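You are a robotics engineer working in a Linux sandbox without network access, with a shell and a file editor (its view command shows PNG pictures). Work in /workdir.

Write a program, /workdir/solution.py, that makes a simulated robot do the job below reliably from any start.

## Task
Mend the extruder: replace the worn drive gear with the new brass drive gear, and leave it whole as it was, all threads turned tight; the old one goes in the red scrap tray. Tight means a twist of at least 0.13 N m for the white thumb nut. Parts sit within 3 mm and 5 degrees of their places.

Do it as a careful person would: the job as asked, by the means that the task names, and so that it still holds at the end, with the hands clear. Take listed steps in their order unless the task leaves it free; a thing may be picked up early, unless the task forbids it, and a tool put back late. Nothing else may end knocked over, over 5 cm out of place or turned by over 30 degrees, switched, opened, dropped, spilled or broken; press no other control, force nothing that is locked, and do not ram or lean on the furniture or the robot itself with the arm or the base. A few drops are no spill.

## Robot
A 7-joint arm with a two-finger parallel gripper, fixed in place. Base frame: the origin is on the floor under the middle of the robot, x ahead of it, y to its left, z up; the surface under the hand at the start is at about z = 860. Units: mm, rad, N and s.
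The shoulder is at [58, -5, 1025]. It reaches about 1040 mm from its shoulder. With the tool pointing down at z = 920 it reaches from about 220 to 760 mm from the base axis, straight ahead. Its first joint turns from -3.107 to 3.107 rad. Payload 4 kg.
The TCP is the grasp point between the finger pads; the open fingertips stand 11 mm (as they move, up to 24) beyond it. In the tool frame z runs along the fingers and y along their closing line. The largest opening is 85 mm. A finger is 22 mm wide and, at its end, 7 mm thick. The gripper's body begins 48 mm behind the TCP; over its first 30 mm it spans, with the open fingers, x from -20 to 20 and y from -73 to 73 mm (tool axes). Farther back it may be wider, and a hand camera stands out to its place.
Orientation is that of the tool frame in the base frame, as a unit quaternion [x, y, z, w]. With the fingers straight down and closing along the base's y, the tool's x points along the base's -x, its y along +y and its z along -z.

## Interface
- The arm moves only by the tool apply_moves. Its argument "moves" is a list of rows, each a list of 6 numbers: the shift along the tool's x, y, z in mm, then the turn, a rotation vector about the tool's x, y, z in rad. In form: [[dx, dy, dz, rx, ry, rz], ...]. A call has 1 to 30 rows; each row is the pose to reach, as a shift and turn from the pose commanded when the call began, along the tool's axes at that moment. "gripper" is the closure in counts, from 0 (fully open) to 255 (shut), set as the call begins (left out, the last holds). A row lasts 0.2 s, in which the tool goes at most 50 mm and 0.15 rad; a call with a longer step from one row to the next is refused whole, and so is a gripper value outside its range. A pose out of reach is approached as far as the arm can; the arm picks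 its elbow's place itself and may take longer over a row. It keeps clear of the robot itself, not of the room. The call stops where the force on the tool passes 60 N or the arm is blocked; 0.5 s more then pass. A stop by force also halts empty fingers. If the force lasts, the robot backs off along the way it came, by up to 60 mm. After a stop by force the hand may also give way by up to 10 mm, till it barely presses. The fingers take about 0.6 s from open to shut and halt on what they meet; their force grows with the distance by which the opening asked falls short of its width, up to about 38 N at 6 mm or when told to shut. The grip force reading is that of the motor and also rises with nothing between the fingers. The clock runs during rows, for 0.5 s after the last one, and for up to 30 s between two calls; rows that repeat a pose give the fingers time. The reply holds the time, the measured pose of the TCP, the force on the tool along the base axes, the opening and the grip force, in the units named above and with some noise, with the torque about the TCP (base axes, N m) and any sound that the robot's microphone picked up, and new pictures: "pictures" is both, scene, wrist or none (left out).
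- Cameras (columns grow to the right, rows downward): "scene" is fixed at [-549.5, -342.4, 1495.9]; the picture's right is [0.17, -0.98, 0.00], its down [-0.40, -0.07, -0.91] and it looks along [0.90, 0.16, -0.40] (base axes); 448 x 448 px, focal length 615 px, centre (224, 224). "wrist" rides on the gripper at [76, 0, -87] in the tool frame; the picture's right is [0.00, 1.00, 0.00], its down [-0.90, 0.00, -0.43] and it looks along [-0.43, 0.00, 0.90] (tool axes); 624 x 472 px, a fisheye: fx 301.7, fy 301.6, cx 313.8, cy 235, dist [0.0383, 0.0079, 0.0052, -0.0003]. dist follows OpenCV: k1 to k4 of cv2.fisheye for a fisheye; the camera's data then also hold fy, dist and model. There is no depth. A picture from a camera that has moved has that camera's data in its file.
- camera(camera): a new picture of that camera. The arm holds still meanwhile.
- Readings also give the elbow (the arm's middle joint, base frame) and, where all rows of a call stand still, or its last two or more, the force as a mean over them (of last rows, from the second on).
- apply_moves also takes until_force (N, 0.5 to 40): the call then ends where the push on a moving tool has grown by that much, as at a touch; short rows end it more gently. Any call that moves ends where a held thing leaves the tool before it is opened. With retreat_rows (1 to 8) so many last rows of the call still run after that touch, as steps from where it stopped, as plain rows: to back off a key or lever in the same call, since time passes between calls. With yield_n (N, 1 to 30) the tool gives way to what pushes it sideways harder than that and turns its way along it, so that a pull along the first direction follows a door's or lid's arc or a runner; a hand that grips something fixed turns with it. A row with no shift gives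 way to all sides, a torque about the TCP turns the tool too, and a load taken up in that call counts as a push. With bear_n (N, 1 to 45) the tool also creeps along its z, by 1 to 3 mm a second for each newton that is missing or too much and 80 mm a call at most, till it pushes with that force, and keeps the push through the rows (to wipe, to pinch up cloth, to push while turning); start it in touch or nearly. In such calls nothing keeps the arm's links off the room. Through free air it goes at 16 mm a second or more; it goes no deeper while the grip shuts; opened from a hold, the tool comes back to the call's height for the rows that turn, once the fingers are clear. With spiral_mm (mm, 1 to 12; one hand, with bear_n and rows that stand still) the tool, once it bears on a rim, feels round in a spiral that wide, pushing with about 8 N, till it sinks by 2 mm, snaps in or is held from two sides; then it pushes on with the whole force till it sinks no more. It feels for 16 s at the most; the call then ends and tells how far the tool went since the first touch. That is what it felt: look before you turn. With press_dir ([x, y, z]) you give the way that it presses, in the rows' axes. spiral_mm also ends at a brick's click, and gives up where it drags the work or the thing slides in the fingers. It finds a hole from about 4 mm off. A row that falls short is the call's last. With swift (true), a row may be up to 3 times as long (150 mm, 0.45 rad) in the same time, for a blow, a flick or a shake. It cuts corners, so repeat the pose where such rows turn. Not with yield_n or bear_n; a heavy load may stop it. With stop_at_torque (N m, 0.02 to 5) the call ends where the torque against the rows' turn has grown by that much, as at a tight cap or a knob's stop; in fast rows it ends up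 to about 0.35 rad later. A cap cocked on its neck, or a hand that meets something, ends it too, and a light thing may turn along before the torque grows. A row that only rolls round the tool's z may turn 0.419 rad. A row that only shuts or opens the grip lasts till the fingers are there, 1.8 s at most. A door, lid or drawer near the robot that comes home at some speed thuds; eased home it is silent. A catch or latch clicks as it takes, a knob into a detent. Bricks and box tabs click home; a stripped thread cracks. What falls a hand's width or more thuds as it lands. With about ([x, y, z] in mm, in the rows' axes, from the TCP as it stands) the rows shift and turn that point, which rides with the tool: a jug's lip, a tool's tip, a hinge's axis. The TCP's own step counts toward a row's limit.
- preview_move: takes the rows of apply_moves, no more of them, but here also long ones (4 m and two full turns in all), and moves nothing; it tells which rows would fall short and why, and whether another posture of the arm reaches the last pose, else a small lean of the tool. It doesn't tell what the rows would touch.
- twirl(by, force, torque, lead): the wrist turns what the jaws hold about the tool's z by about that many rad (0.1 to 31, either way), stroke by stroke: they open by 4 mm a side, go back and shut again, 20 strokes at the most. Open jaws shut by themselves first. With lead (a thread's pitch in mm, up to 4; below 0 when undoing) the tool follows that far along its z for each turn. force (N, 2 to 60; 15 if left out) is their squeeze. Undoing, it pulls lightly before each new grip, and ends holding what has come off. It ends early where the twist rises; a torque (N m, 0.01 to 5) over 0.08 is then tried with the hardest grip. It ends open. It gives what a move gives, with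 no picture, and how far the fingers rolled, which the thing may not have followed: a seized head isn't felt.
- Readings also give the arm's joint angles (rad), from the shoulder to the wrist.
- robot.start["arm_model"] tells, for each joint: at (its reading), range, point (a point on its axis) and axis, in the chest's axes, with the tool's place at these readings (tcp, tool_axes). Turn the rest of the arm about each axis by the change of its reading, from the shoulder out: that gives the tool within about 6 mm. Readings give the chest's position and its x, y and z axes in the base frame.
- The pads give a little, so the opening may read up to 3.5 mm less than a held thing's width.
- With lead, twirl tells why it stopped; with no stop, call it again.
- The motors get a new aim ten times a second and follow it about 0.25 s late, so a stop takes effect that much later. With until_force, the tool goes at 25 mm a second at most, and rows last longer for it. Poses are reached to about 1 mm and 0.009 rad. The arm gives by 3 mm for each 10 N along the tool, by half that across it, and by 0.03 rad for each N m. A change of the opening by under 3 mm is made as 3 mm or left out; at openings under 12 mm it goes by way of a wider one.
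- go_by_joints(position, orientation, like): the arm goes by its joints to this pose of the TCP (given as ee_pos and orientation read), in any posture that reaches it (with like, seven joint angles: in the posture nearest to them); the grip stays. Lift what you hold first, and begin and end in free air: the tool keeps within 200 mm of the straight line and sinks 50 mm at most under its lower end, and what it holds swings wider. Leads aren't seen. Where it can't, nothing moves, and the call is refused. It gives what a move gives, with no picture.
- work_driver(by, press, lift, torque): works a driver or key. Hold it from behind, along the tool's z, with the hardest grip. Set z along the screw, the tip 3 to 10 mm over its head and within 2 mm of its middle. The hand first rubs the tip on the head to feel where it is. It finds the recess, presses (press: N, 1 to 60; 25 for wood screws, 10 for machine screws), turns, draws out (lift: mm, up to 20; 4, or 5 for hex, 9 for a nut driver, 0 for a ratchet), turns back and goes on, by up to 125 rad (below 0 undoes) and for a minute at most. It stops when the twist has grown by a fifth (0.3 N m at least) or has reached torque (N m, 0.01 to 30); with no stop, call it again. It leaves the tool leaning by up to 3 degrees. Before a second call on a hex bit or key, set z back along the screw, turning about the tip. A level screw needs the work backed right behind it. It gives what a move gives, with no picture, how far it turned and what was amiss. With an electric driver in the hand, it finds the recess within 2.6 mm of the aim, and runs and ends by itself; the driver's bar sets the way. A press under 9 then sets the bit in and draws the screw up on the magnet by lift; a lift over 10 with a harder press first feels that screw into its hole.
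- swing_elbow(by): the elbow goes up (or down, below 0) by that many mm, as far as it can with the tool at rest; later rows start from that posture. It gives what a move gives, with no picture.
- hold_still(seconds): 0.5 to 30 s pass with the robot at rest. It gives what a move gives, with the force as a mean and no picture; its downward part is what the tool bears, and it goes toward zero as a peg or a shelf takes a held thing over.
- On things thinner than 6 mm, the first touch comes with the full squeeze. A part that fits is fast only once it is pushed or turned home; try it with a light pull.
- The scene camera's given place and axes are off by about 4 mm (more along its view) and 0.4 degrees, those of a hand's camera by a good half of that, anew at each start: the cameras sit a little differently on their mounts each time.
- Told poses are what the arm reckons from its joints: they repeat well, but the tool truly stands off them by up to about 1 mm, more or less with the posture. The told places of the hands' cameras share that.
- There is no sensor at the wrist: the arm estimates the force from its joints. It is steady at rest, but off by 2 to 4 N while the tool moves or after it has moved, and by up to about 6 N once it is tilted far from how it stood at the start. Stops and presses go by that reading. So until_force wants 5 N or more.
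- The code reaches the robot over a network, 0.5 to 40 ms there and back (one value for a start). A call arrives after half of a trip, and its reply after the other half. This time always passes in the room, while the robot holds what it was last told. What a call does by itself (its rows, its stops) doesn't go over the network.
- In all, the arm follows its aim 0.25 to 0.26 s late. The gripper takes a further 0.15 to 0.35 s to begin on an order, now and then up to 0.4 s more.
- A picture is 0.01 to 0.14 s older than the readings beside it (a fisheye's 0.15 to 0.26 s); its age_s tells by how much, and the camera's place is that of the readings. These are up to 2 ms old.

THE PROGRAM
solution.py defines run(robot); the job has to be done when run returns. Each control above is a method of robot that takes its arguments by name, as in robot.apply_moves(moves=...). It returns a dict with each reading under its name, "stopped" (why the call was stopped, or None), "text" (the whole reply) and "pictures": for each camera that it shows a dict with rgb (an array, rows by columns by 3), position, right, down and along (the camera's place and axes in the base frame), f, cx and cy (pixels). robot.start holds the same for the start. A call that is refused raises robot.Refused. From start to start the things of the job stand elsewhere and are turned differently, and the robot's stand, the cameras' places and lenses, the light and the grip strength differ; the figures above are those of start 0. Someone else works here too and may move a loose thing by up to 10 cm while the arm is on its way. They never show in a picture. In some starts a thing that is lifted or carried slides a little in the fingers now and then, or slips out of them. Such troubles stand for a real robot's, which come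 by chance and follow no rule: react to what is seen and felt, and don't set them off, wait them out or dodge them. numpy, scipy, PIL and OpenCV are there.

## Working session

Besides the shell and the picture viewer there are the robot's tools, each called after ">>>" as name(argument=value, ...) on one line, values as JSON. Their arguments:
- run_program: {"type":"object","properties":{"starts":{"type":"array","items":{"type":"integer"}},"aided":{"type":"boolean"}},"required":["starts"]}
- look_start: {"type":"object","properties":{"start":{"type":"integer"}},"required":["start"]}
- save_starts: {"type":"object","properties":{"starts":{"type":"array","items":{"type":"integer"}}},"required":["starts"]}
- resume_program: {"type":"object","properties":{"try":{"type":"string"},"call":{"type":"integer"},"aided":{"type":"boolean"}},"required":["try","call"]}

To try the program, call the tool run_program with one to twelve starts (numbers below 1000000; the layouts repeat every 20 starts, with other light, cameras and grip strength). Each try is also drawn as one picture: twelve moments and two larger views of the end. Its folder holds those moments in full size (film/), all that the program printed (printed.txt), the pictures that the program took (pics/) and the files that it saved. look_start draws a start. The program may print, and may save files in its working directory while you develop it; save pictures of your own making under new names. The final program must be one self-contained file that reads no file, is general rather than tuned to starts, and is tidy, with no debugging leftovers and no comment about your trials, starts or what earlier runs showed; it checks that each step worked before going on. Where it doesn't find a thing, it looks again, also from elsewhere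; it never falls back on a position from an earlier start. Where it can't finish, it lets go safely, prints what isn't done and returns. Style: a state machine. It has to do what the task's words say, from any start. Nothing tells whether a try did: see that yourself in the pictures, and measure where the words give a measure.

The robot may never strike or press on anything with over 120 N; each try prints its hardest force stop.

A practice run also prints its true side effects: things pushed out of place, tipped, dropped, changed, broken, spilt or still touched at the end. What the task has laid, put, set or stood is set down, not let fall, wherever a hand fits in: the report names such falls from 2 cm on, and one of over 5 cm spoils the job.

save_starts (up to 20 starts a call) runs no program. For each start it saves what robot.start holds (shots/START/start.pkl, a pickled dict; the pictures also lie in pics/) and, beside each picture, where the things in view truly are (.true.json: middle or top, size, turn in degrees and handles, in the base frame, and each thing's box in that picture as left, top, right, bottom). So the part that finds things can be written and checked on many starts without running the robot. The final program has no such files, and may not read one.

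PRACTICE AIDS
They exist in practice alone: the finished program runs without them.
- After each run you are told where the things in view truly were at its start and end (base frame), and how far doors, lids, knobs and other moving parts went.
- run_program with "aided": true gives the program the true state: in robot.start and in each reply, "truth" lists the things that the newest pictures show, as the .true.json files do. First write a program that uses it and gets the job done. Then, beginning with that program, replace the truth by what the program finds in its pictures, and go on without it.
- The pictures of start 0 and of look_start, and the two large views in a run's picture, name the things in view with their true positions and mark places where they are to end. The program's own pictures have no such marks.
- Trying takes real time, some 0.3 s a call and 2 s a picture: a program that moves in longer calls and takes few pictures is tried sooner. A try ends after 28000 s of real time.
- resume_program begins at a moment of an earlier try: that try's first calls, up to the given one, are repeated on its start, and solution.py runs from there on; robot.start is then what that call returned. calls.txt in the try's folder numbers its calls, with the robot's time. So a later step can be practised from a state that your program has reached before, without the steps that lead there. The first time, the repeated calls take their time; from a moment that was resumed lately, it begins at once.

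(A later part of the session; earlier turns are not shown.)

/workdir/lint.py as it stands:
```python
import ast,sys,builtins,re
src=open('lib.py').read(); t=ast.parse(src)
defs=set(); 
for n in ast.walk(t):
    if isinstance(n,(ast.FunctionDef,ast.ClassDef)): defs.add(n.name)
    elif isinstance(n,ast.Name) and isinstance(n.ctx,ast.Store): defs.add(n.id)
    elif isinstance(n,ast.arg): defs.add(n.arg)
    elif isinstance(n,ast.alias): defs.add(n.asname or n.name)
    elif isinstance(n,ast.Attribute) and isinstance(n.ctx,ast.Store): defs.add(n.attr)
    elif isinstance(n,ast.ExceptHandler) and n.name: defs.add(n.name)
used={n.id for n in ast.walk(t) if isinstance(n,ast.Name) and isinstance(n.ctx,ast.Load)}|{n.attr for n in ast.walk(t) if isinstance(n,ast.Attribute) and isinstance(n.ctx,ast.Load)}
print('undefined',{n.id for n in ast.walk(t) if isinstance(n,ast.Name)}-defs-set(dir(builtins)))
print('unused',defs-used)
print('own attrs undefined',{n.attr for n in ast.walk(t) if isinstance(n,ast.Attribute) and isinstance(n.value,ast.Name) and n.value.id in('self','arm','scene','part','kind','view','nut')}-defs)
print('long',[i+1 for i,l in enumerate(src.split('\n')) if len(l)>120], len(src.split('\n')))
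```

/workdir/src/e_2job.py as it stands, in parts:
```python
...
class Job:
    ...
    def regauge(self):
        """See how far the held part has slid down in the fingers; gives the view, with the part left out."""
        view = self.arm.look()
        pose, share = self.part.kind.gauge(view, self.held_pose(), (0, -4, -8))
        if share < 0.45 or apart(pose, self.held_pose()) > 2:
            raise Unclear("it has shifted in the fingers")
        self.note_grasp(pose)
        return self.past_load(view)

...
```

```bash
cd /workdir && cat src/b_vision.py src/c_find.py; cat dev.py src/z_dev.py
```

```text
# ---------------------------------------------------------------- geometry

UP = np.array([0.0, 0.0, 1.0])
FINGERS_DOWN = Rotation.from_quat([0, 1, 0, 0])


def heading(angle):
    angle = np.asarray(angle, float)
    return np.stack([np.cos(angle), np.sin(angle), np.zeros_like(angle)], -1)


def wrap(angle, period=2 * np.pi):
    return (angle + period / 2) % period - period / 2


def turned(points, yaw):
    c, s = np.cos(yaw), np.sin(yaw)
    return np.asarray(points, float) @ np.array([[c, s, 0], [-s, c, 0], [0, 0, 1]])


def tilted(points, tilt):
    """Points turned about y, so that what was above the origin leans toward x."""
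    return Rotation.from_euler("y", tilt).apply(points)


def outward(pose, points):
    """Points of a thing's own frame in the base frame."""
    return pose[:3] + turned(points, pose[3])


def inward(pose, points):
    """Points of the base frame in a thing's own frame."""
    return turned(np.asarray(points, float) - pose[:3], -pose[3])


def apart(a, b):
    return float(np.hypot(a[0] - b[0], a[1] - b[1]))


def box_distance(points, half_x, half_y):
    """Level distance of points from a rectangle about the origin, below 0 inside it."""
    dx, dy = np.abs(points[..., 0]) - half_x, np.abs(points[..., 1]) - half_y
    return np.hypot(np.maximum(dx, 0), np.maximum(dy, 0)) + np.minimum(np.maximum(dx, dy), 0)


def grid_about(centre, reach, cell):
    steps = np.arange(-round(reach / cell), round(reach / cell) + 1) * cell
    x, y = np.meshgrid(centre[0] + steps, centre[1] + steps)
    return np.stack([x, y, np.full_like(x, centre[2])], -1)


# ---------------------------------------------------------------- the outlines of the parts

# A tone is the way the colour changes from outside an edge to inside it.
ANY = np.zeros(3)
LIGHT = np.full(3, 1 / 3)
TEAL = np.array([-0.8, 0.45, 0.35])
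ORANGE = np.array([0.8, -0.2, -0.6])
RED = np.array([0.8, -0.6, -0.2])
NEAR, FAR, ALL = 1, -1, 0


def ring(radius, x=0.0):
    count = 64 if radius > 6 else 32
    normals = heading(np.arange(count) * 2 * np.pi / count)
    return radius * normals + [x, 0, 0], normals


def rounded(length, width, corner, step=2.0):
    points, normals = [], []
    half = np.array([length / 2 - corner, width / 2 - corner])
    for quarter in range(4):
        yaw = quarter * np.pi / 2
        a, b = half if quarter % 2 == 0 else half[::-1]
        along = np.linspace(-b, b, max(2, int(2 * b / step)))
        side = np.stack([np.full_like(along, a + corner), along, 0 * along], 1)
        arc = heading(np.linspace(0, np.pi / 2, int(1.6 * corner / step) + 2)[1:-1])
        points += [turned(side, yaw), turned(corner * arc + [a, b, 0], yaw)]
        normals += [np.tile(heading(yaw), (len(along), 1)), turned(arc, yaw)]
    return np.vstack(points), np.vstack(normals)


class Shape:
    """Level edges of a thing. Each loop: outline, height, the side that shows it, tone."""

    def __init__(self, *loops):
        counts = [len(loop[0][0]) for loop in loops]
        self.points = np.vstack([loop[0][0] + loop[1] * UP for loop in loops])
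        self.normals = np.vstack([loop[0][1] for loop in loops])
        self.side = np.repeat([loop[2] for loop in loops], counts)
        self.tone = np.repeat([loop[3] for loop in loops], counts, axis=0)

    def seen_from(self, eye):
        """For each bit of edge that shows: its point, its direction, its outward normal, its tone."""
        sight = eye - self.points
        facing = np.sum(sight * self.normals, 1) / np.linalg.norm(sight, axis=1)
        shown = np.where(self.side == NEAR, facing > 0.05, (self.side == ALL) | (facing <= 0.05))
        return np.stack([self.points, np.cross(UP, self.normals), self.normals, self.tone], 1)[shown]


class Drum:
    """Edges of a round part that leans toward -x. Each piece: its radius, where it begins and ends."""

    def __init__(self, degrees, bore, *pieces):
        self.lean, self.pieces = np.radians(degrees), pieces
        rims = [(radius, z) for radius, *ends in pieces for z in ends]
        rims += [(bore, end(z for _, z in rims)) for end in (min, max)]
        self.rims = np.array([(point + z * UP, np.cross(UP, normal), normal)
                              for radius, z in rims for point, normal in zip(*ring(radius))])
        points = tilted(self.rims[:, 0], -self.lean)
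        self.middle, self.height = -points[:, 2].max() * UP, np.ptp(points[:, 2])
        self.hull = points + self.middle

    def seen_from(self, eye):
        sight = tilted(eye - self.middle, self.lean) / np.linalg.norm(eye - self.middle)
        across = np.cross(UP, sight) / np.hypot(sight[0], sight[1])
        bits = np.vstack([self.rims, [(side * r * across + z * UP, UP, side * across) for r, low, high in self.pieces
                                      for z in np.arange(low + 0.5, high) for side in (-1, 1)]])
        rays = bits[:, :1] + np.geomspace(0.5, 24, 16)[:, None] * sight
        out, z = np.hypot(rays[..., 0], rays[..., 1]), rays[..., 2]
        hidden = np.any([(out < r - 0.1) & (low + 0.1 < z) & (z < high - 0.1) for r, low, high in self.pieces], (0, 2))
        points, directions, normals = (tilted(bits[~hidden, k], -self.lean) for k in range(3))
        return np.stack([points + self.middle, directions, normals, 0 * points], 1)


NUT_SHAPE = Shape((ring(11.6), 0, FAR, LIGHT), (ring(11.6), 0, NEAR, ANY),
                  (ring(11.6), -8, NEAR, LIGHT), (ring(3.3), 0, ALL, -LIGHT))
GEAR_SHAPE = Shape((ring(9.8), 0, ALL, ANY), (ring(3.1), 0, ALL, ANY))
COVER_SHAPE = Shape((rounded(94, 34, 9), 0, FAR, TEAL), (rounded(94, 34, 9), -7.5, NEAR, TEAL),
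                    (ring(3.5, -STUD_X), 0, ALL, -TEAL), (ring(3.5, STUD_X), 0, ALL, -TEAL))
PLATE_SHAPE = Shape((rounded(94, 46, 6), 0, FAR, ORANGE), (rounded(94, 46, 6), -6.7, NEAR, ORANGE))
TRAY_SHAPE = Shape((rounded(90, 75, 2, 3), 0, FAR, RED), (rounded(90, 75, 2, 3), -24, NEAR, RED))
MAT_SHAPE = Shape((rounded(548, 168, 4, 6), 0, ALL, -ORANGE))


# ---------------------------------------------------------------- pictures

class View:
    """A picture of the wrist camera, with the camera's mount error taken out."""

    def __init__(self, picture, mount, tcp, turn, opening):
        self.rgb = picture["rgb"].astype(np.float32)
        self.told_axes = np.array([picture[k] for k in ("right", "down", "along")], float)
        self.told_place = np.array(picture["position"], float)
        self.focal = np.array([picture["f"], picture["fy"]], float)
        self.centre = np.array([picture["cx"], picture["cy"]], float)
        self.dist = np.array(picture["dist"], float)
        self.tcp, self.turn = tcp, turn
        self.correct(mount)
        self.mask_hand(opening)

    def correct(self, mount):
        self.axes = Rotation.from_rotvec(mount[3:]).as_matrix() @ self.told_axes
        self.place = self.told_place + mount[:3] @ self.told_axes

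    def project(self, points):
        q = (np.asarray(points, float) - self.place) @ self.axes.T
        off_axis = np.hypot(q[..., 0], q[..., 1]) + 1e-9
        angle = np.minimum(np.arctan2(off_axis, q[..., 2]), 1.6)
        bent = angle * np.polyval([*self.dist[::-1], 1.0], angle * angle)
        return q[..., :2] * (bent / off_axis)[..., None] * self.focal + self.centre

    def mask_hand(self, opening):
        """Mark the pixels that show the room, not the hand or the lens's dark corners."""
        v, u = np.indices(self.rgb.shape[:2])
        self.clear = (np.hypot(u - self.centre[0], v - self.centre[1]) < 1.15 * self.focal[0]).astype(np.uint8)
        self.clear[:2], self.clear[-2:], self.clear[:, :2], self.clear[:, -2:] = 0, 0, 0, 0
        pad, tip = opening / 2 - 0.8, fingertip(opening) + 0.5
        # Each block runs between two sections: half its width in x, its span in y, its z.
        blocks = [((12, pad, pad + 9.5, tip), (12, pad, pad + 9.5, tip - 38)),
                  ((9, pad + 4, pad + 11, tip - 10), (14, pad + 2, pad + 24, tip - 42)),
                  ((20, pad + 1, pad + 14, tip - 48), (20, 7, 22, -75)),
                  ((14, pad + 8, pad + 32, tip - 44), (14, 35, 78, -65)),
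                  ((14, 0, 28, -47), (30, 0, 45, -85))]
        for block in blocks:
            for side in (-1, 1):
                corners = [(x, side * y, z) for half, y0, y1, z in np.linspace(*block, 5)
                           for x in (-half, half) for y in (y0, y1)]
                self.clear = self.without(self.tcp + self.turn.apply(corners)).clear

    def silhouette(self, points):
        """The pixels that a solid round these points hides."""
        hull = cv2.convexHull(np.round(self.project(points)).astype(np.int32))
        return cv2.fillConvexPoly(np.zeros_like(self.clear), hull, 1)

    def without(self, points):
        """This view, less what a solid round these points hides."""
        view = copy(self)
        view.clear = self.clear & (1 - cv2.dilate(self.silhouette(points), None))
        return view

    def colours_about(self, points):
        """The colours on a solid round these points, and those in a band round it."""
        solid = self.silhouette(points)
        off = cv2.distanceTransform(1 - solid, cv2.DIST_L2, 3) / np.sqrt(solid.sum() + 1)
        return self.rgb[(solid & self.clear) > 0], self.rgb[(0.08 < off) & (off < 0.35) & (self.clear > 0)]

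    def sample(self, pixels, image=None, mode=cv2.INTER_CUBIC):
        pixels = np.asarray(pixels, np.float32)
        grid = pixels.reshape(-1, pixels.shape[-2], 2)
        values = cv2.remap(self.rgb if image is None else image, grid, None, mode)
        return values.reshape(pixels.shape[:-1] + values.shape[2:])

    def shows(self, points):
        return self.sample(self.project(points), self.clear, cv2.INTER_NEAREST) > 0

    def colours(self, points):
        return self.sample(self.project(points))

    def edges(self, points, directions, normals, tones, reach):
        """The strongest edge within reach pixels of each point: its pixel, normal and weight."""
        pixels = self.project(points)
        tangent = self.project(points + 0.1 * directions) - pixels
        across = np.stack([tangent[:, 1], -tangent[:, 0]], 1)
        across /= np.linalg.norm(across, axis=1)[:, None]
        across *= np.sign(np.sum(across * (self.project(points + 0.1 * normals) - pixels), 1))[:, None]
        steps = np.arange(-reach - 1, reach + 1.01, 0.25)
        profile = self.sample(pixels[:, None] + steps[None, :, None] * across[:, None])
        change = profile[:, :-8] - profile[:, 8:]
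        strength = np.where(tones.any(1)[:, None], np.sum(change * tones[:, None], 2),
                            np.sqrt(np.mean(change ** 2, 2)))
        peak = np.argmax(strength[:, 1:-1], 1) + 1
        before, at, after = (strength[np.arange(len(peak)), peak + k] for k in (-1, 0, 1))
        between = np.clip(0.5 * (before - after) / np.minimum(before - 2 * at + after, -1e-6), -1, 1)
        found = pixels + (steps[4:-4][peak] + 0.25 * between)[:, None] * across
        return found, across, np.clip(at / 24, 0, 1) * ((at >= before) & (at >= after) & (at > 4))


class Match:
    """The edges of a picture that go with a shape at a pose."""

    def __init__(self, view, shape, pose, reach):
        bits = shape.seen_from(inward(pose, view.place))
        shown = view.shows(outward(pose, bits[:, 0]))
        self.view, self.in_sight = view, shown.mean()
        self.points, directions, normals, tones = np.swapaxes(bits[shown], 0, 1)
        if shown.any():
            self.found, self.across, self.weight = view.edges(
                outward(pose, self.points), turned(directions, pose[3]), turned(normals, pose[3]), tones, reach)
        else:
            self.found, self.across, self.weight = np.zeros((0, 2)), np.zeros((0, 2)), np.zeros(0)

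    def misfit(self, pose):
        return np.sum((self.view.project(outward(pose, self.points)) - self.found) * self.across, 1)

    def agrees(self, pose):
        return (self.weight > 0.25) & (np.abs(self.misfit(pose)) < 0.9)


# The ways in which a fit may move a pose.
SLIDING = np.array([[1, 0, 0, 0], [0, 1, 0, 0.0]])
TURNING = np.array([[1, 0, 0, 0], [0, 1, 0, 0], [0, 0, 0, 0.025]])


def fit(views, shape, pose, ways=TURNING, first_reach=8):
    """Move a pose till the shape lies on the pictures' edges; also gives the share that agrees."""
    pose = np.array(pose, float)
    for reach in [reach for reach in (12, 8, 5, 3, 2, 1.5) if reach <= first_reach]:
        matches = [Match(view, shape, pose, reach) for view in views]
        if sum(m.in_sight for m in matches) < 0.25:
            return pose, 0.0

        def misfit(x):
            return np.concatenate([m.weight * m.misfit(pose + x @ ways) for m in matches] + [0.02 * x])

        pose = pose + least_squares(misfit, np.zeros(len(ways)), loss="cauchy", f_scale=0.25 * reach).x @ ways
    return pose, float(np.mean(np.concatenate([m.agrees(pose) for m in matches])))


def best_fit(views, shape, starts, ways):
    """The best of the fits from several poses, each tried with a wide and a narrow search for edges."""
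    return max((fit(views, shape, start, ways, reach) for start in starts for reach in (12, 5)), key=lambda f: f[1])


def solve_mount(views, body):
    """The camera's mount error and the extruder's pose, from views all round the closed extruder."""
    shapes = (NUT_SHAPE, NUT_SHAPE, COVER_SHAPE)

    def poses(x):
        now = body + [x[6], x[7], 0, x[8]]
        nuts = [np.r_[outward(now, [side * STUD_X, 0, NUT_TOP - PLATE_TOP]), 0] for side in (-1, 1)]
        return nuts + [now + [x[9], x[10], COVER_TOP - PLATE_TOP, x[11]]]

    def misfit(x, spread):
        for view in views:
            view.correct(x[:6])
        now = poses(x)
        errors = np.concatenate([m.weight * m.misfit(now[k]) for k, m in matches])
        return np.r_[np.sign(errors) * spread * np.sqrt(np.log1p((errors / spread) ** 2)), priors * x / scale]

    scale = np.array([2.5, 2.5, 2.5, 0.005, 0.005, 0.005, 1, 1, 0.02, 1, 1, 0.02])
    priors = np.array([1, 1, 1, 3, 3, 3, 0, 0, 0, 1, 1, 1.0])
    x = np.zeros(12)
    for view in views:
        view.correct(x[:6])
    for reach in (10, 7, 5, 3, 2, 2):
        matches = [(k, Match(view, shapes[k], pose, reach)) for view in views for k, pose in enumerate(poses(x))]
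        x = least_squares(misfit, x, args=(0.25 * reach,), x_scale=scale).x
        misfit(x, 1.0)
    share = np.mean(np.concatenate([m.agrees(poses(x)[k]) for k, m in matches]))
    return x[:6], body + [x[6], x[7], 0, x[8]], float(share)


def fingertip(opening):
    """How far the fingertips stand beyond the TCP."""
    return float(np.sqrt(57.0 ** 2 - (opening / 2 - 5.5) ** 2) - 33.0)


def hexagon_yaw(view, pose):
    """Direction of a corner of a gear's dark hexagonal bore."""
    angles = np.arange(120) * np.pi / 60
    points = pose[:3] + np.linspace(2.6, 3.6, 6)[:, None, None] * heading(angles)
    light = view.colours(points).mean(axis=(0, 2))
    return float(np.angle(np.mean(-light * np.exp(6j * angles))) / 6)


def tooth_yaw(view, pose):
    """Direction of the teeth of a gear that lies on its side."""
    light = view.colours(grid_about(pose - [0, 0, 1, 0], 4.5, 0.5)).mean(2)
    slope_y, slope_x = np.gradient(light)
    return float(np.angle(np.sum((slope_x + 1j * slope_y) ** 2)) / 2 + np.pi / 2)


# ---------------------------------------------------------------- finding things

def ramp(value, low, high):
    return np.clip((value - low) / (high - low), 0, 1)


def woodlessness(r, g, b):
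    return 1 - ramp((r - b) / r, 0.04, 0.2) * (1 - ramp((r - g) / r, 0.28, 0.42))


def tealness(r, g, b):
    return ramp((np.minimum(g, 1.2 * b) - r) / g, 0.2, 0.45)


def orangeness(r, g, b):
    return ramp((r - g) / r, 0.2, 0.35) * ramp((g - b) / g, 0.2, 0.4)


def redness(r, g, b):
    return ramp((r - g) / r, 0.35, 0.55) * (1 - ramp((g - b) / r, 0.12, 0.22))


def brassiness(r, g, b):
    return ramp((g - b) / g, 0.15, 0.42) * (1 - ramp((r - g) / r, 0.33, 0.45))


def whiteness(r, g, b):
    return np.log(np.minimum(np.minimum(r, g), b))


def darkness(r, g, b):
    return -np.log(np.maximum(np.maximum(r, g), b))


def tint_of(tint, colours):
    return tint(*np.moveaxis(np.maximum(colours, 0) + 4, -1, 0))


class Kind:
    """How a thing looks: its edges, its size, and a tint that is stronger on it than round it.

    It counts as found where least_share of its edges show. A part is held with its top at depth under the TCP.
    """
    lean = 0.0

    def __init__(self, shape, length, width, corner, height, tint, contrast, least_share=0.55, depth=0.0):
        self.shape, self.length, self.width, self.corner, self.height = shape, length, width, corner, height
        self.tint = self.mark = tint
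        self.contrast, self.least_share, self.depth = contrast, least_share, depth
        self.round = length == width
        self.ways = SLIDING if self.round else TURNING
        self.cell = float(np.clip(width / 20, 1.5, 4))
        outline = rounded(length + 2, width + 2, corner + 1, 6)[0]
        self.hull = np.vstack([outline, outline - height * UP])
        self.starts = np.vstack([np.zeros(4), 4 * SLIDING, -4 * SLIDING]) if self.round else np.zeros((1, 4))

    def distance(self, points):
        return box_distance(points, self.length / 2 - self.corner, self.width / 2 - self.corner) - self.corner

    def zones(self, yaw):
        """Two masks of cells: the thing's top face, and a band round it."""
        band = 4 * self.cell
        cells = grid_about((0, 0, 0), np.hypot(self.length, self.width) / 2 + band, self.cell)
        distance = self.distance(turned(cells, -yaw))
        bore = self.round & (distance < 4 - self.corner)
        return (distance < -0.5) & ~bore, (distance > 1) & (distance < band)

    def salience(self, views, pose):
        """How much stronger the tint is on the thing than round it; a part of it may be in glare or shade."""
        on, about = (np.vstack(c) for c in zip(*(view.colours_about(outward(pose, self.hull)) for view in views)))
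        if min(len(on), len(about)) < 30:
            return 0.0
        return np.percentile(tint_of(self.tint, on), 80) - np.percentile(tint_of(self.tint, about), 60)

    def measure(self, views, guess, least_share=0.5):
        """The exact pose of such a thing at about a pose, or None, and its share."""
        pose, share = best_fit(views, self.shape, guess + self.starts, self.ways)
        return (pose, share) if share > least_share and self.salience(views, pose) > self.contrast else (None, 0.0)

    def gauge(self, view, pose, heights):
        """The pose of such a thing that is about one of these heights over a pose, and its share."""
        ways = np.vstack([[0, 0, 1, 0], [*view.axes[0, :2], 0, 0], self.ways[2:]])
        return best_fit([view], self.shape, pose + np.outer(heights, [0, 0, 1, 0]), ways)

    def guesses(self, views, centre, reach, allowed=None, count=1):
        """Poses at the height of centre where the thing's mark has its outline, best first."""
        tops = grid_about(centre, reach, self.cell)
        points = tops - self.height / 2 * UP
        shown = np.array([view.shows(points) for view in views], np.float32)
        seen = shown.max(0)
        tints = np.array([tint_of(self.mark, view.colours(points)) for view in views])
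        tint = np.sum(shown * tints, 0) / np.maximum(shown.sum(0), 1)
        best, best_yaw = np.full(seen.shape, -9.0), np.zeros(seen.shape)
        for yaw in [0.0] if self.round else np.arange(0, np.pi, 5 * self.cell / max(self.length, self.width)):
            means = []
            for zone in self.zones(yaw):
                kernel = zone.astype(np.float32) / zone.sum()
                share = cv2.filter2D(seen, -1, kernel, borderType=cv2.BORDER_CONSTANT)
                total = cv2.filter2D(tint.astype(np.float32), -1, kernel, borderType=cv2.BORDER_CONSTANT)
                means.append(np.where(share > 0.55, total / np.maximum(share, 0.1), np.nan))
            score = np.nan_to_num(means[0] - means[1], nan=-9.0)
            best_yaw[score > best] = yaw
            best = np.maximum(best, score)
        peaks = (best == ndimage.maximum_filter(best, int(0.6 * self.width / self.cell))) & (best > self.contrast / 2)
        poses = np.c_[tops[peaks], best_yaw[peaks]][np.argsort(-best[peaks])]
        return list(poses[allowed(poses[:, :3])] if allowed else poses)[:count]

    def find(self, views, near, reach, allowed):
        """The pose of such a thing within reach of a pose, at its height and turned most like it, and its share."""
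        peaks = self.guesses(views, near, reach + max(self.length, self.width), allowed, 30)
        guesses = [near] if allowed(near[None, :3])[0] else []
        guesses += [peak for peak in peaks if self.salience(views, peak) > 0.7 * self.contrast][:3 if self.lean else 5]
        found = [self.measure(views, guess, self.least_share) for guess in guesses]
        found = [(pose, share) for pose, share in found if share and allowed(pose[None, :3])[0]]
        if not found:
            return None, 0.0
        pose, share = max(found, key=lambda f: f[1] - apart(f[0], near) / 300)
        if not self.lean:
            pose[3] = near[3] + wrap(pose[3] - near[3], np.pi)
        return pose, share


class Fallen(Kind):
    """How a round part looks that has fallen over. It is held by its middle, with the fingers off the floor."""

    def __init__(self, drum, length, width, tint, least_share=0.6, mark=None):
        depth = max(drum.middle[2] + 18.5, 26 - drum.height)
        super().__init__(drum, length, width, min(length, width) / 2, drum.height, tint, 0.5, least_share, depth)
        self.lean, self.hull, self.mark = drum.lean, drum.hull, mark or tint
        if not self.round:
            self.starts = np.outer(np.arange(8) * np.pi / 4, [0, 0, 0, 1])

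    def salience(self, views, pose):
        in_full_view = any(view.shows(outward(pose, self.hull)).mean() > 0.85 for view in views)
        return super().salience(views, pose) if in_full_view else 0.0


MAT = Kind(MAT_SHAPE, 548, 168, 4, 0, woodlessness, 0.9)
TRAY = Kind(TRAY_SHAPE, 90, 75, 2, 24, redness, 0.5)
PLATE = Kind(PLATE_SHAPE, 94, 46, 6, 8, orangeness, 0.5)
COVER = Kind(COVER_SHAPE, 94, 34, 9, 8, tealness, 0.35, depth=16.0)
NUT = Kind(NUT_SHAPE, 23, 23, 11.5, 13, whiteness, 0.15, least_share=0.74, depth=14.5)
BRASS_GEAR = Kind(GEAR_SHAPE, 20, 20, 10, 16, brassiness, 0.2, least_share=0.68, depth=11.0)
WORN_GEAR = Kind(GEAR_SHAPE, 20, 20, 10, 16, darkness, 0.2, least_share=0.7, depth=11.5)
FALLEN_NUTS = [Fallen(Drum(degrees, 3.3, (11.6, -4, 4), (7, -9, -4)), length, 23, whiteness)
               for degrees, length in ((27, 22), (47, 19), (90, 10), (180, 23))]
FALLEN_BRASS_GEAR = Fallen(Drum(90, 3.1, (9.6, -7.7, 7.7)), 16, 20, brassiness, least_share=0.45)
# On its side, the worn gear is spotted by the bright groove round its middle.
FALLEN_WORN_GEAR = Fallen(Drum(90, 3.1, (9.8, -8, 8), (9.9, -2, 2)), 6, 20, darkness, mark=whiteness)
def P(p): return None if p is None else np.r_[p[:3],np.degrees(p[3])].round(1)
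_fit=fit
def fit(views,shape,pose,*a,**k):
    p,q=_fit(views,shape,pose,*a,**k)
    if sys._getframe(1).f_code.co_name not in ('<genexpr>',): log('   fit',sys._getframe(1).f_code.co_name,P(pose),'->',P(p),round(q,2))
    return p,q
_bf=best_fit
def best_fit(views,shape,starts,ways):
    p,q=_bf(views,shape,starts,ways)
    if q>0.5 or sys._getframe(1).f_code.co_name=='gauge': log('   bfit',sys._getframe(1).f_code.co_name,'lean%d'%np.degrees(getattr(shape,'lean',0)),P(starts[0]),'->',P(p),round(q,2))
    return p,q
_print=print
def print(*a):
    log('PRINT',*a)
    _print(*a)
class DevJob(Job):
    def step(s,state):
        log('STATE',state.name,s.part.name if s.part else '','t',s.robot.last['t'],'call',s.robot.n,'grasp',P(s.grasp),'pose',P(s.part.pose) if s.part else '','body',P(s.scene.body))
        d=dict(s.__dict__); d.pop('robot'); a=dict(d.pop('arm').__dict__); a.pop('robot')
        if state is State.CHOOSE and s.surveys: s.surveys=[]; d['surveys']=[]
        if not s.surveys:
            pickle.dump(freeze(s,state),open('state_%03d.pkl'%s.robot.n,'wb'))
        return super().step(state)
    def seen_mounted(s):
        h=super().seen_mounted(); log('   height',s.part.name,s.part.raised if h else 99); return h
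    def look_closely(s):
        h=super().look_closely(); log('   close',s.part.name,P(s.part.pose),'lean',np.degrees(s.part.kind.lean)); s.robot.tr(s.part.name.split()[-1] if 'nut' in s.part.name else s.part.name.split()[0]); return h
def freeze(s,state):
    sc=s.scene
    return dict(state=state.name,mount=s.arm.mount,held=s.arm.held_width,grasp=s.grasp,part=sc.parts.index(s.part) if s.part else None,
      scene={k:getattr(sc,k) for k in('board','body','tray','clutter')},parts=[{k:v for k,v in p.__dict__.items() if k in('seat_x','mounted','pose','finished','last_seen','raised')} for p in sc.parts],kinds=[p.kinds.index(p.kind) for p in sc.parts])
def thaw(s,d):
    s.arm.mount=np.array(d['mount']); s.arm.held_width=d['held']; s.grasp=d['grasp']; s.calibrated=True
    s.scene.__dict__.update(d['scene'])
    for p,x in zip(s.scene.parts,d['parts']): p.__dict__.update(x)
    for p,k in zip(s.scene.parts,d['kinds']): p.kind=p.kinds[k]
    s.part=None if d['part'] is None else s.scene.parts[d['part']]
    return State[d['state']]
RESUME=None
STOP=None
CAP=1500
def run(robot):
    r=Proxy(robot); j=DevJob(r); r.mount=lambda:j.arm.mount
    state=thaw(j,pickle.loads(RESUME)) if RESUME else State.SURVEY
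    while state is not State.END:
        if (STOP and STOP(j,state)) or r.last['t']>CAP or r.n>900: log('CUT'); return
        state=j.step(state)
    j.report()


# ======== DEV ONLY
import pickle, time, sys
LOG=open('log.txt','w')
np.set_printoptions(precision=2,suppress=True,linewidth=200)
import builtins
def log(*a): builtins.print(*a,file=LOG,flush=True)
class Proxy:
    def __init__(s,r): s._r=r; s.start=r.start; s.Refused=r.Refused; s.n=0; s.last=r.start; s.truth=r.start.get('truth'); s.mount=lambda:np.zeros(6); s.tag=''
    def tr(s,*names):
        for t in s.truth or []:
            if any(n in t['name'] for n in names): log('   T',t['name'],t.get('centre'),t.get('yaw'),t.get('tilt'),t.get('foot_top_z'))
    def T(s,name): return [np.array([*t['centre'][:2],t['foot_top_z'][1],np.radians(t['yaw'])]) for t in s.truth if t['name']==name]
    def __getattr__(s,name):
        f=getattr(s._r,name)
        def call(**kw):
            try: r=f(**kw)
            except s.Refused as e:
                log('REFUSED',name,e); raise
            s.n+=1
            o={k:v for k,v in kw.items() if k!='moves'}
            if 'moves' in kw: o['n']=len(kw['moves']); o['end']=[round(x,2) for x in kw['moves'][-1]]
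            if name=='camera':
                d=dict(r['pictures'][kw['camera']]); s.truth=r.get('truth')
                d.update(ee_pos=s.last['ee_pos'],orientation=s.last['orientation'],truth=s.truth,grip_width=s.last['grip_width'],mount=s.mount())
                pickle.dump(d,open('%03d.pkl'%s.n,'wb')); log('#%d picture'%s.n); return r
            if 'ee_pos' not in r: log('#%d'%s.n,name,r['text'][:300].replace('\n',' ; ')); return r
            s.last=r
            e=(Rotation.from_quat(r['orientation'])*FINGERS_DOWN.inv()).as_euler('ZYX')
            L=[l for l in r['text'].split('\n') if not l.startswith(('chest','elbow','orientation','joint','t:','ee_pos','force','mean f','ft_t','grip_'))]
            log('#%d'%s.n,name.replace('apply_moves','mv').replace('hold_still','hold'),str(o).replace("'",'').replace(' ','') if name!='hold_still' else '','| t',r['t'],'p',r['ee_pos'],'ypr',np.degrees(e).round(1),'F',r.get('mean force',r['force']),'Tz',r['ft_torque'][2],'w',r['grip_width'],r['grip_force'],'q37',r['joint angles'][2],r['joint angles'][6],' ; '.join(L))
            return r
        return call
```

```bash
cd /workdir && sed -i 's/if share < 0.45 or apart(pose, self.held_pose()) > 2:/if share < 0.38 or apart(pose, self.held_pose()) > 2:/' src/e_2job.py && ./mk.sh && python3 lint.py; ./mk.sh dev.py; ls runs | tail -12; df -h /workdir | tail -1
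```

```text
undefined set()
unused {'scrap', 'survey', 'choose', 'calibrate', 'turn_up', 'search', 'pick_up', 'give_up', '_', 'recover', 'put_on', 'inspect', 'screw_down', 'tighten', 'lift_off', 'unscrew'}
own attrs undefined set()
long [] 1401
020_start53
020_start54
021_start55
021_start56
021_start57
021_start58
021_start59
021_start60
021_start61
021_start62
021_start63
021_start64
/dev/vda        252G  5.0G   77G   7% /
```

>>> run_program(starts=[65,66,67,68], aided=true)

```text
start 65: the program ran to its end; ended at 1009 s after 404 calls; force stops 0; side effects: none; picture: runs/022_start65/film.png
truly, at the start (base frame, mm): extruder body middle [650.0, -132.0, 914.0], turned -170.0 degrees; brass drive gear middle [502.0, -249.0, 877.0], turned -136.0 degrees; idler bearing middle [639.0, -142.0, 931.0], turned -170.0 degrees; extruder cover middle [652.0, -140.0, 945.0], turned -170.0 degrees; white thumb nut middle [687.0, -134.0, 955.0], turned -170.0 degrees; white thumb nut middle [616.0, -146.0, 955.0], turned -170.0 degrees; worn drive gear middle [662.0, -138.0, 931.0], turned -170.0 degrees; red scrap tray top [452.0, -341.0, 873.0], turned -136.0 degrees; extruder kit board middle [606.0, -190.0, 868.0], turned -136.0 degrees; scrap tray middle [452.0, -341.0, 881.0], turned -136.0 degrees; extruder leaflet middle [761.0, -337.0, 980.0], turned -135.0 degrees
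truly, at the end (base frame, mm): extruder body middle [650.0, -133.0, 914.0], turned -170.0 degrees; brass drive gear middle [662.0, -139.0, 931.0], turned -110.0 degrees; idler bearing middle [640.0, -143.0, 931.0], turned -170.0 degrees; extruder cover middle [591.0, -278.0, 873.0], turned -136.0 degrees; white thumb nut middle [678.0, -46.0, 875.0], turned -137.0 degrees; white thumb nut middle [558.0, -165.0, 875.0], turned -129.0 degrees; worn drive gear middle [452.0, -340.0, 881.0], turned -136.0 degrees; red scrap tray top [452.0, -341.0, 873.0], turned -136.0 degrees; extruder kit board middle [606.0, -190.0, 868.0], turned -136.0 degrees; potentiometer middle [891.0, 7.0, 873.0], turned -2.0 degrees; extruder leaflet middle [761.0, -337.0, 980.0], turned -135.0 degrees; motor test stand flywheel middle [960.0, -168.0, 920.0], turned to -0.0 degrees (shut 0.0, open 360.0); motor test stand middle [969.0, -177.0, 897.0], turned -135.0 degrees; cross screwdriver middle [997.0, 134.0, 875.0], turned -20.0 degrees; scrap tray middle [452.0, -341.0, 881.0], turned -136.0 degrees; cell tester middle [1110.0, -7.0, 877.0], turned -135.0 degrees
truly, parts that move: motor test stand flywheel turns from 0 (shut) to 360 (open) degrees: -0 at the start, -0 to -0 on the way, -0 at the end; cell tester test button slides from 0 (shut) to 2 (open) mm: -0 at the start, -0 to -0 on the way, -0 at the end; bench supply power button slides from 0 (shut) to 2 (open) mm: -0 at the start, -0 to -0 on the way, -0 at the end
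PUT_ON, brass gear: it isn't at its seat
PICK_UP, brass gear: the fingers met something on the way down
PICK_UP, brass gear: the arm can't rise here
RECOVER, brass gear: the arm can't rise here
RECOVER, brass gear: the arm can't rise here
RECOVER, brass gear: the arm can't rise here
RECOVER, brass gear: the arm can't rise here
RECOVER, brass gear: the arm can't rise here
RECOVER, brass gear: the arm can't rise here
PICK_UP, brass gear: it is seen somewhere else each time
PICK_UP, brass gear: the arm can't rise here
RECOVER, brass gear: the arm can't rise here
RECOVER, brass gear: the arm can't rise here
RECOVER, brass gear: the arm can't rise here
RECOVER, brass gear: the arm can't rise here
RECOVER, brass gear: the arm can't rise here
RECOVER, brass gear: the arm can't rise here
PICK_UP, brass gear: the arm can't rise here
RECOVER, brass gear: the arm can't rise here
RECOVER, brass gear: the arm can't rise here
RECOVER, brass gear: the arm can't rise here
RECOVER, brass gear: the arm can't rise here
PICK_UP, brass gear: the arm can't rise here
RECOVER, brass gear: the arm can't rise here
RECOVER, brass gear: the arm can't rise here
RECOVER, brass gear: the arm can't rise here
RECOVER, brass gear: the arm can't rise here
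RECOVER, brass gear: the arm can't rise here
SEARCH, first thumb nut: the arm fell short of its aim
SEARCH, first thumb nut: the arm fell short of its aim
Not done: the brass gear isn't on the shaft.
Not done: the cover isn't back on.
Not done: the first thumb nut isn't back on and tight.
Not done: the second thumb nut isn't back on and tight.
Gave up before the job was done.

start 66: the program ran to its end; ended at 1155 s after 317 calls; force stops 0; side effects: none; picture: runs/022_start66/film.png
truly, at the start (base frame, mm): extruder body middle [549.0, -147.0, 914.0], turned -137.0 degrees; brass drive gear middle [418.0, -207.0, 877.0], turned -135.0 degrees; idler bearing middle [545.0, -161.0, 931.0], turned -137.0 degrees; extruder cover middle [554.0, -152.0, 945.0], turned -137.0 degrees; white thumb nut middle [580.0, -127.0, 955.0], turned -137.0 degrees; white thumb nut middle [528.0, -177.0, 955.0], turned -137.0 degrees; worn drive gear middle [562.0, -145.0, 931.0], turned -137.0 degrees; red scrap tray top [369.0, -299.0, 873.0], turned -135.0 degrees; scrap tray middle [369.0, -299.0, 881.0], turned -135.0 degrees; extruder leaflet middle [655.0, -301.0, 980.0], turned -135.0 degrees; amplifier board middle [488.0, -474.0, 865.0], turned -135.0 degrees; extruder kit board middle [521.0, -146.0, 868.0], turned -135.0 degrees; relay board middle [428.0, -534.0, 865.0], turned -135.0 degrees; terminal block middle [354.0, -587.0, 867.0], turned 25.0 degrees
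truly, at the end (base frame, mm): extruder body middle [549.0, -147.0, 914.0], turned -136.0 degrees; brass drive gear middle [562.0, -145.0, 931.0], turned -137.0 degrees; idler bearing middle [546.0, -161.0, 931.0], turned -136.0 degrees; extruder cover middle [554.0, -151.0, 945.0], turned -137.0 degrees; white thumb nut middle [581.0, -127.0, 955.0], turned -51.0 degrees; white thumb nut middle [528.0, -177.0, 955.0], turned 179.0 degrees; worn drive gear middle [370.0, -298.0, 881.0], turned -135.0 degrees; red scrap tray top [370.0, -299.0, 873.0], turned -135.0 degrees; extruder kit board middle [521.0, -146.0, 868.0], turned -135.0 degrees; extruder leaflet middle [655.0, -301.0, 980.0], turned -135.0 degrees; scrap tray middle [370.0, -299.0, 881.0], turned -135.0 degrees; motor test stand flywheel middle [854.0, -133.0, 920.0], turned to -0.0 degrees (shut 0.0, open 360.0); potentiometer middle [820.0, -24.0, 873.0], turned -17.0 degrees; motor test stand middle [863.0, -141.0, 897.0], turned -135.0 degrees; test lead middle [896.0, -236.0, 880.0]; test lead middle [918.0, -216.0, 880.0]
truly, parts that move: motor test stand flywheel turns from 0 (shut) to 360 (open) degrees: -0 at the start, -0 to -0 on the way, -0 at the end; cell tester test button slides from 0 (shut) to 2 (open) mm: -0 at the start, -0 to -0 on the way, -0 at the end
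first thumb nut: tight at 0.27 N m
second thumb nut: tight at 0.18 N m
The extruder is mended.

start 67: the program ran to its end; ended at 1057 s after 418 calls; force stops 0; side effects: none; picture: runs/022_start67/film.png
truly, at the start (base frame, mm): extruder body middle [517.0, -284.0, 914.0], turned -167.0 degrees; brass drive gear middle [341.0, -411.0, 877.0], turned -136.0 degrees; idler bearing middle [506.0, -295.0, 931.0], turned -167.0 degrees; extruder cover middle [518.0, -292.0, 945.0], turned -167.0 degrees; white thumb nut middle [553.0, -284.0, 955.0], turned -167.0 degrees; white thumb nut middle [483.0, -300.0, 955.0], turned -167.0 degrees; worn drive gear middle [528.0, -290.0, 931.0], turned -167.0 degrees; red scrap tray top [289.0, -502.0, 873.0], turned -136.0 degrees; extruder kit board middle [445.0, -353.0, 868.0], turned -136.0 degrees; cross screwdriver middle [856.0, -7.0, 875.0], turned -20.0 degrees
truly, at the end (base frame, mm): extruder body middle [514.0, -287.0, 914.0], turned -167.0 degrees; brass drive gear middle [525.0, -293.0, 931.0], turned -47.0 degrees; idler bearing middle [503.0, -298.0, 931.0], turned -167.0 degrees; extruder cover middle [397.0, -416.0, 873.0], turned -136.0 degrees; white thumb nut middle [453.0, -370.0, 875.0], turned -138.0 degrees; white thumb nut middle [414.0, -304.0, 875.0], turned -138.0 degrees; worn drive gear middle [290.0, -501.0, 881.0], turned -136.0 degrees; red scrap tray top [290.0, -501.0, 873.0], turned -136.0 degrees; motor test stand flywheel middle [819.0, -309.0, 920.0], turned to -0.0 degrees (shut 0.0, open 360.0); extruder leaflet middle [620.0, -478.0, 980.0], turned -135.0 degrees; potentiometer middle [824.0, -193.0, 873.0], turned -38.0 degrees; motor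 test stand middle [827.0, -318.0, 897.0], turned -135.0 degrees; extruder kit board middle [445.0, -353.0, 868.0], turned -136.0 degrees; test lead middle [861.0, -413.0, 880.0]; test lead middle [883.0, -392.0, 880.0]; bench supply power button middle [902.0, -471.0, 925.0], slid to -0.0 (shut 0.0, open 2.0)
truly, parts that move: motor test stand flywheel turns from 0 (shut) to 360 (open) degrees: -0 at the start, -0 to -0 on the way, -0 at the end; cell tester test button slides from 0 (shut) to 2 (open) mm: -0 at the start, -0 to -0 on the way, -0 at the end; bench supply power button slides from 0 (shut) to 2 (open) mm: -0 at the start, -0 to -0 on the way, -0 at the end; bench supply volts dial turns from 0 (shut) to 180 (open) degrees: 0 at the start, 0 to 0 on the way, 0 at the end; cell charger fourth spring contact slides from 0 (shut) to 4 (open) mm: -0 at the start, -0 to -0 on the way, -0 at the end; cell tester spring contact slides from 0 (shut) to 4 (open) mm: -0 at the start, -0 to -0 on the way, -0 at the end; cell charger power button slides from 0 (shut) to 2 (open) mm: -0 at the start, -0 to -0 on the way, -0 at the end
PUT_ON, brass gear: it isn't at its seat
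PICK_UP, brass gear: the fingers didn't close on it
PICK_UP, brass gear: the fingers met something on the way down
PICK_UP, brass gear: the fingers didn't close on it
PICK_UP, brass gear: it is seen somewhere else each time
PICK_UP, brass gear: the fingers met something on the way down
PICK_UP, brass gear: the fingers met something on the way down
PICK_UP, brass gear: the fingers didn't close on it
Not done: the brass gear isn't on the shaft.
Not done: the cover isn't back on.
Not done: the first thumb nut isn't back on and tight.
Not done: the second thumb nut isn't back on and tight.
Gave up before the job was done.

start 68: the program ran to its end; ended at 1130 s after 336 calls; force stops 0; side effects: none; picture: runs/022_start68/film.png
truly, at the start (base frame, mm): extruder body middle [572.0, -124.0, 914.0], turned -133.0 degrees; brass drive gear middle [429.0, -191.0, 877.0], turned -136.0 degrees; idler bearing middle [569.0, -138.0, 931.0], turned -133.0 degrees; extruder cover middle [578.0, -129.0, 945.0], turned -133.0 degrees; white thumb nut middle [603.0, -103.0, 955.0], turned -133.0 degrees; white thumb nut middle [553.0, -155.0, 955.0], turned -133.0 degrees; worn drive gear middle [585.0, -122.0, 931.0], turned -133.0 degrees; red scrap tray top [378.0, -282.0, 873.0], turned -136.0 degrees; scrap tray middle [378.0, -282.0, 881.0], turned -136.0 degrees; terminal block middle [389.0, -551.0, 867.0], turned 25.0 degrees; relay board middle [463.0, -498.0, 865.0], turned -135.0 degrees; relay middle [255.0, -665.0, 869.0], turned -10.0 degrees; amplifier board middle [523.0, -438.0, 865.0], turned -135.0 degrees; pasted board middle [354.0, -636.0, 865.0], turned -140.0 degrees
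truly, at the end (base frame, mm): extruder body middle [573.0, -124.0, 914.0], turned -133.0 degrees; brass drive gear middle [585.0, -122.0, 931.0], turned -138.0 degrees; idler bearing middle [570.0, -138.0, 931.0], turned -133.0 degrees; extruder cover middle [579.0, -129.0, 945.0], turned -133.0 degrees; white thumb nut middle [603.0, -103.0, 955.0], turned -176.0 degrees; white thumb nut middle [554.0, -155.0, 955.0], turned -177.0 degrees; worn drive gear middle [378.0, -283.0, 881.0], turned -136.0 degrees; red scrap tray top [378.0, -282.0, 873.0], turned -136.0 degrees; extruder kit board middle [533.0, -132.0, 868.0], turned -136.0 degrees; extruder leaflet middle [691.0, -266.0, 980.0], turned -135.0 degrees; scrap tray middle [378.0, -282.0, 881.0], turned -136.0 degrees; motor test stand flywheel middle [890.0, -97.0, 920.0], turned to -0.0 degrees (shut 0.0, open 360.0); motor test stand middle [898.0, -106.0, 897.0], turned -135.0 degrees; amplifier board middle [523.0, -438.0, 865.0], turned -135.0 degrees; potentiometer middle [851.0, 68.0, 873.0], turned -62.0 degrees; test lead middle [932.0, -201.0, 880.0]
truly, parts that move: motor test stand flywheel turns from 0 (shut) to 360 (open) degrees: -0 at the start, -0 to -0 on the way, -0 at the end
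first thumb nut: tight at 0.21 N m
second thumb nut: tight at 0.33 N m
The extruder is mended.
```

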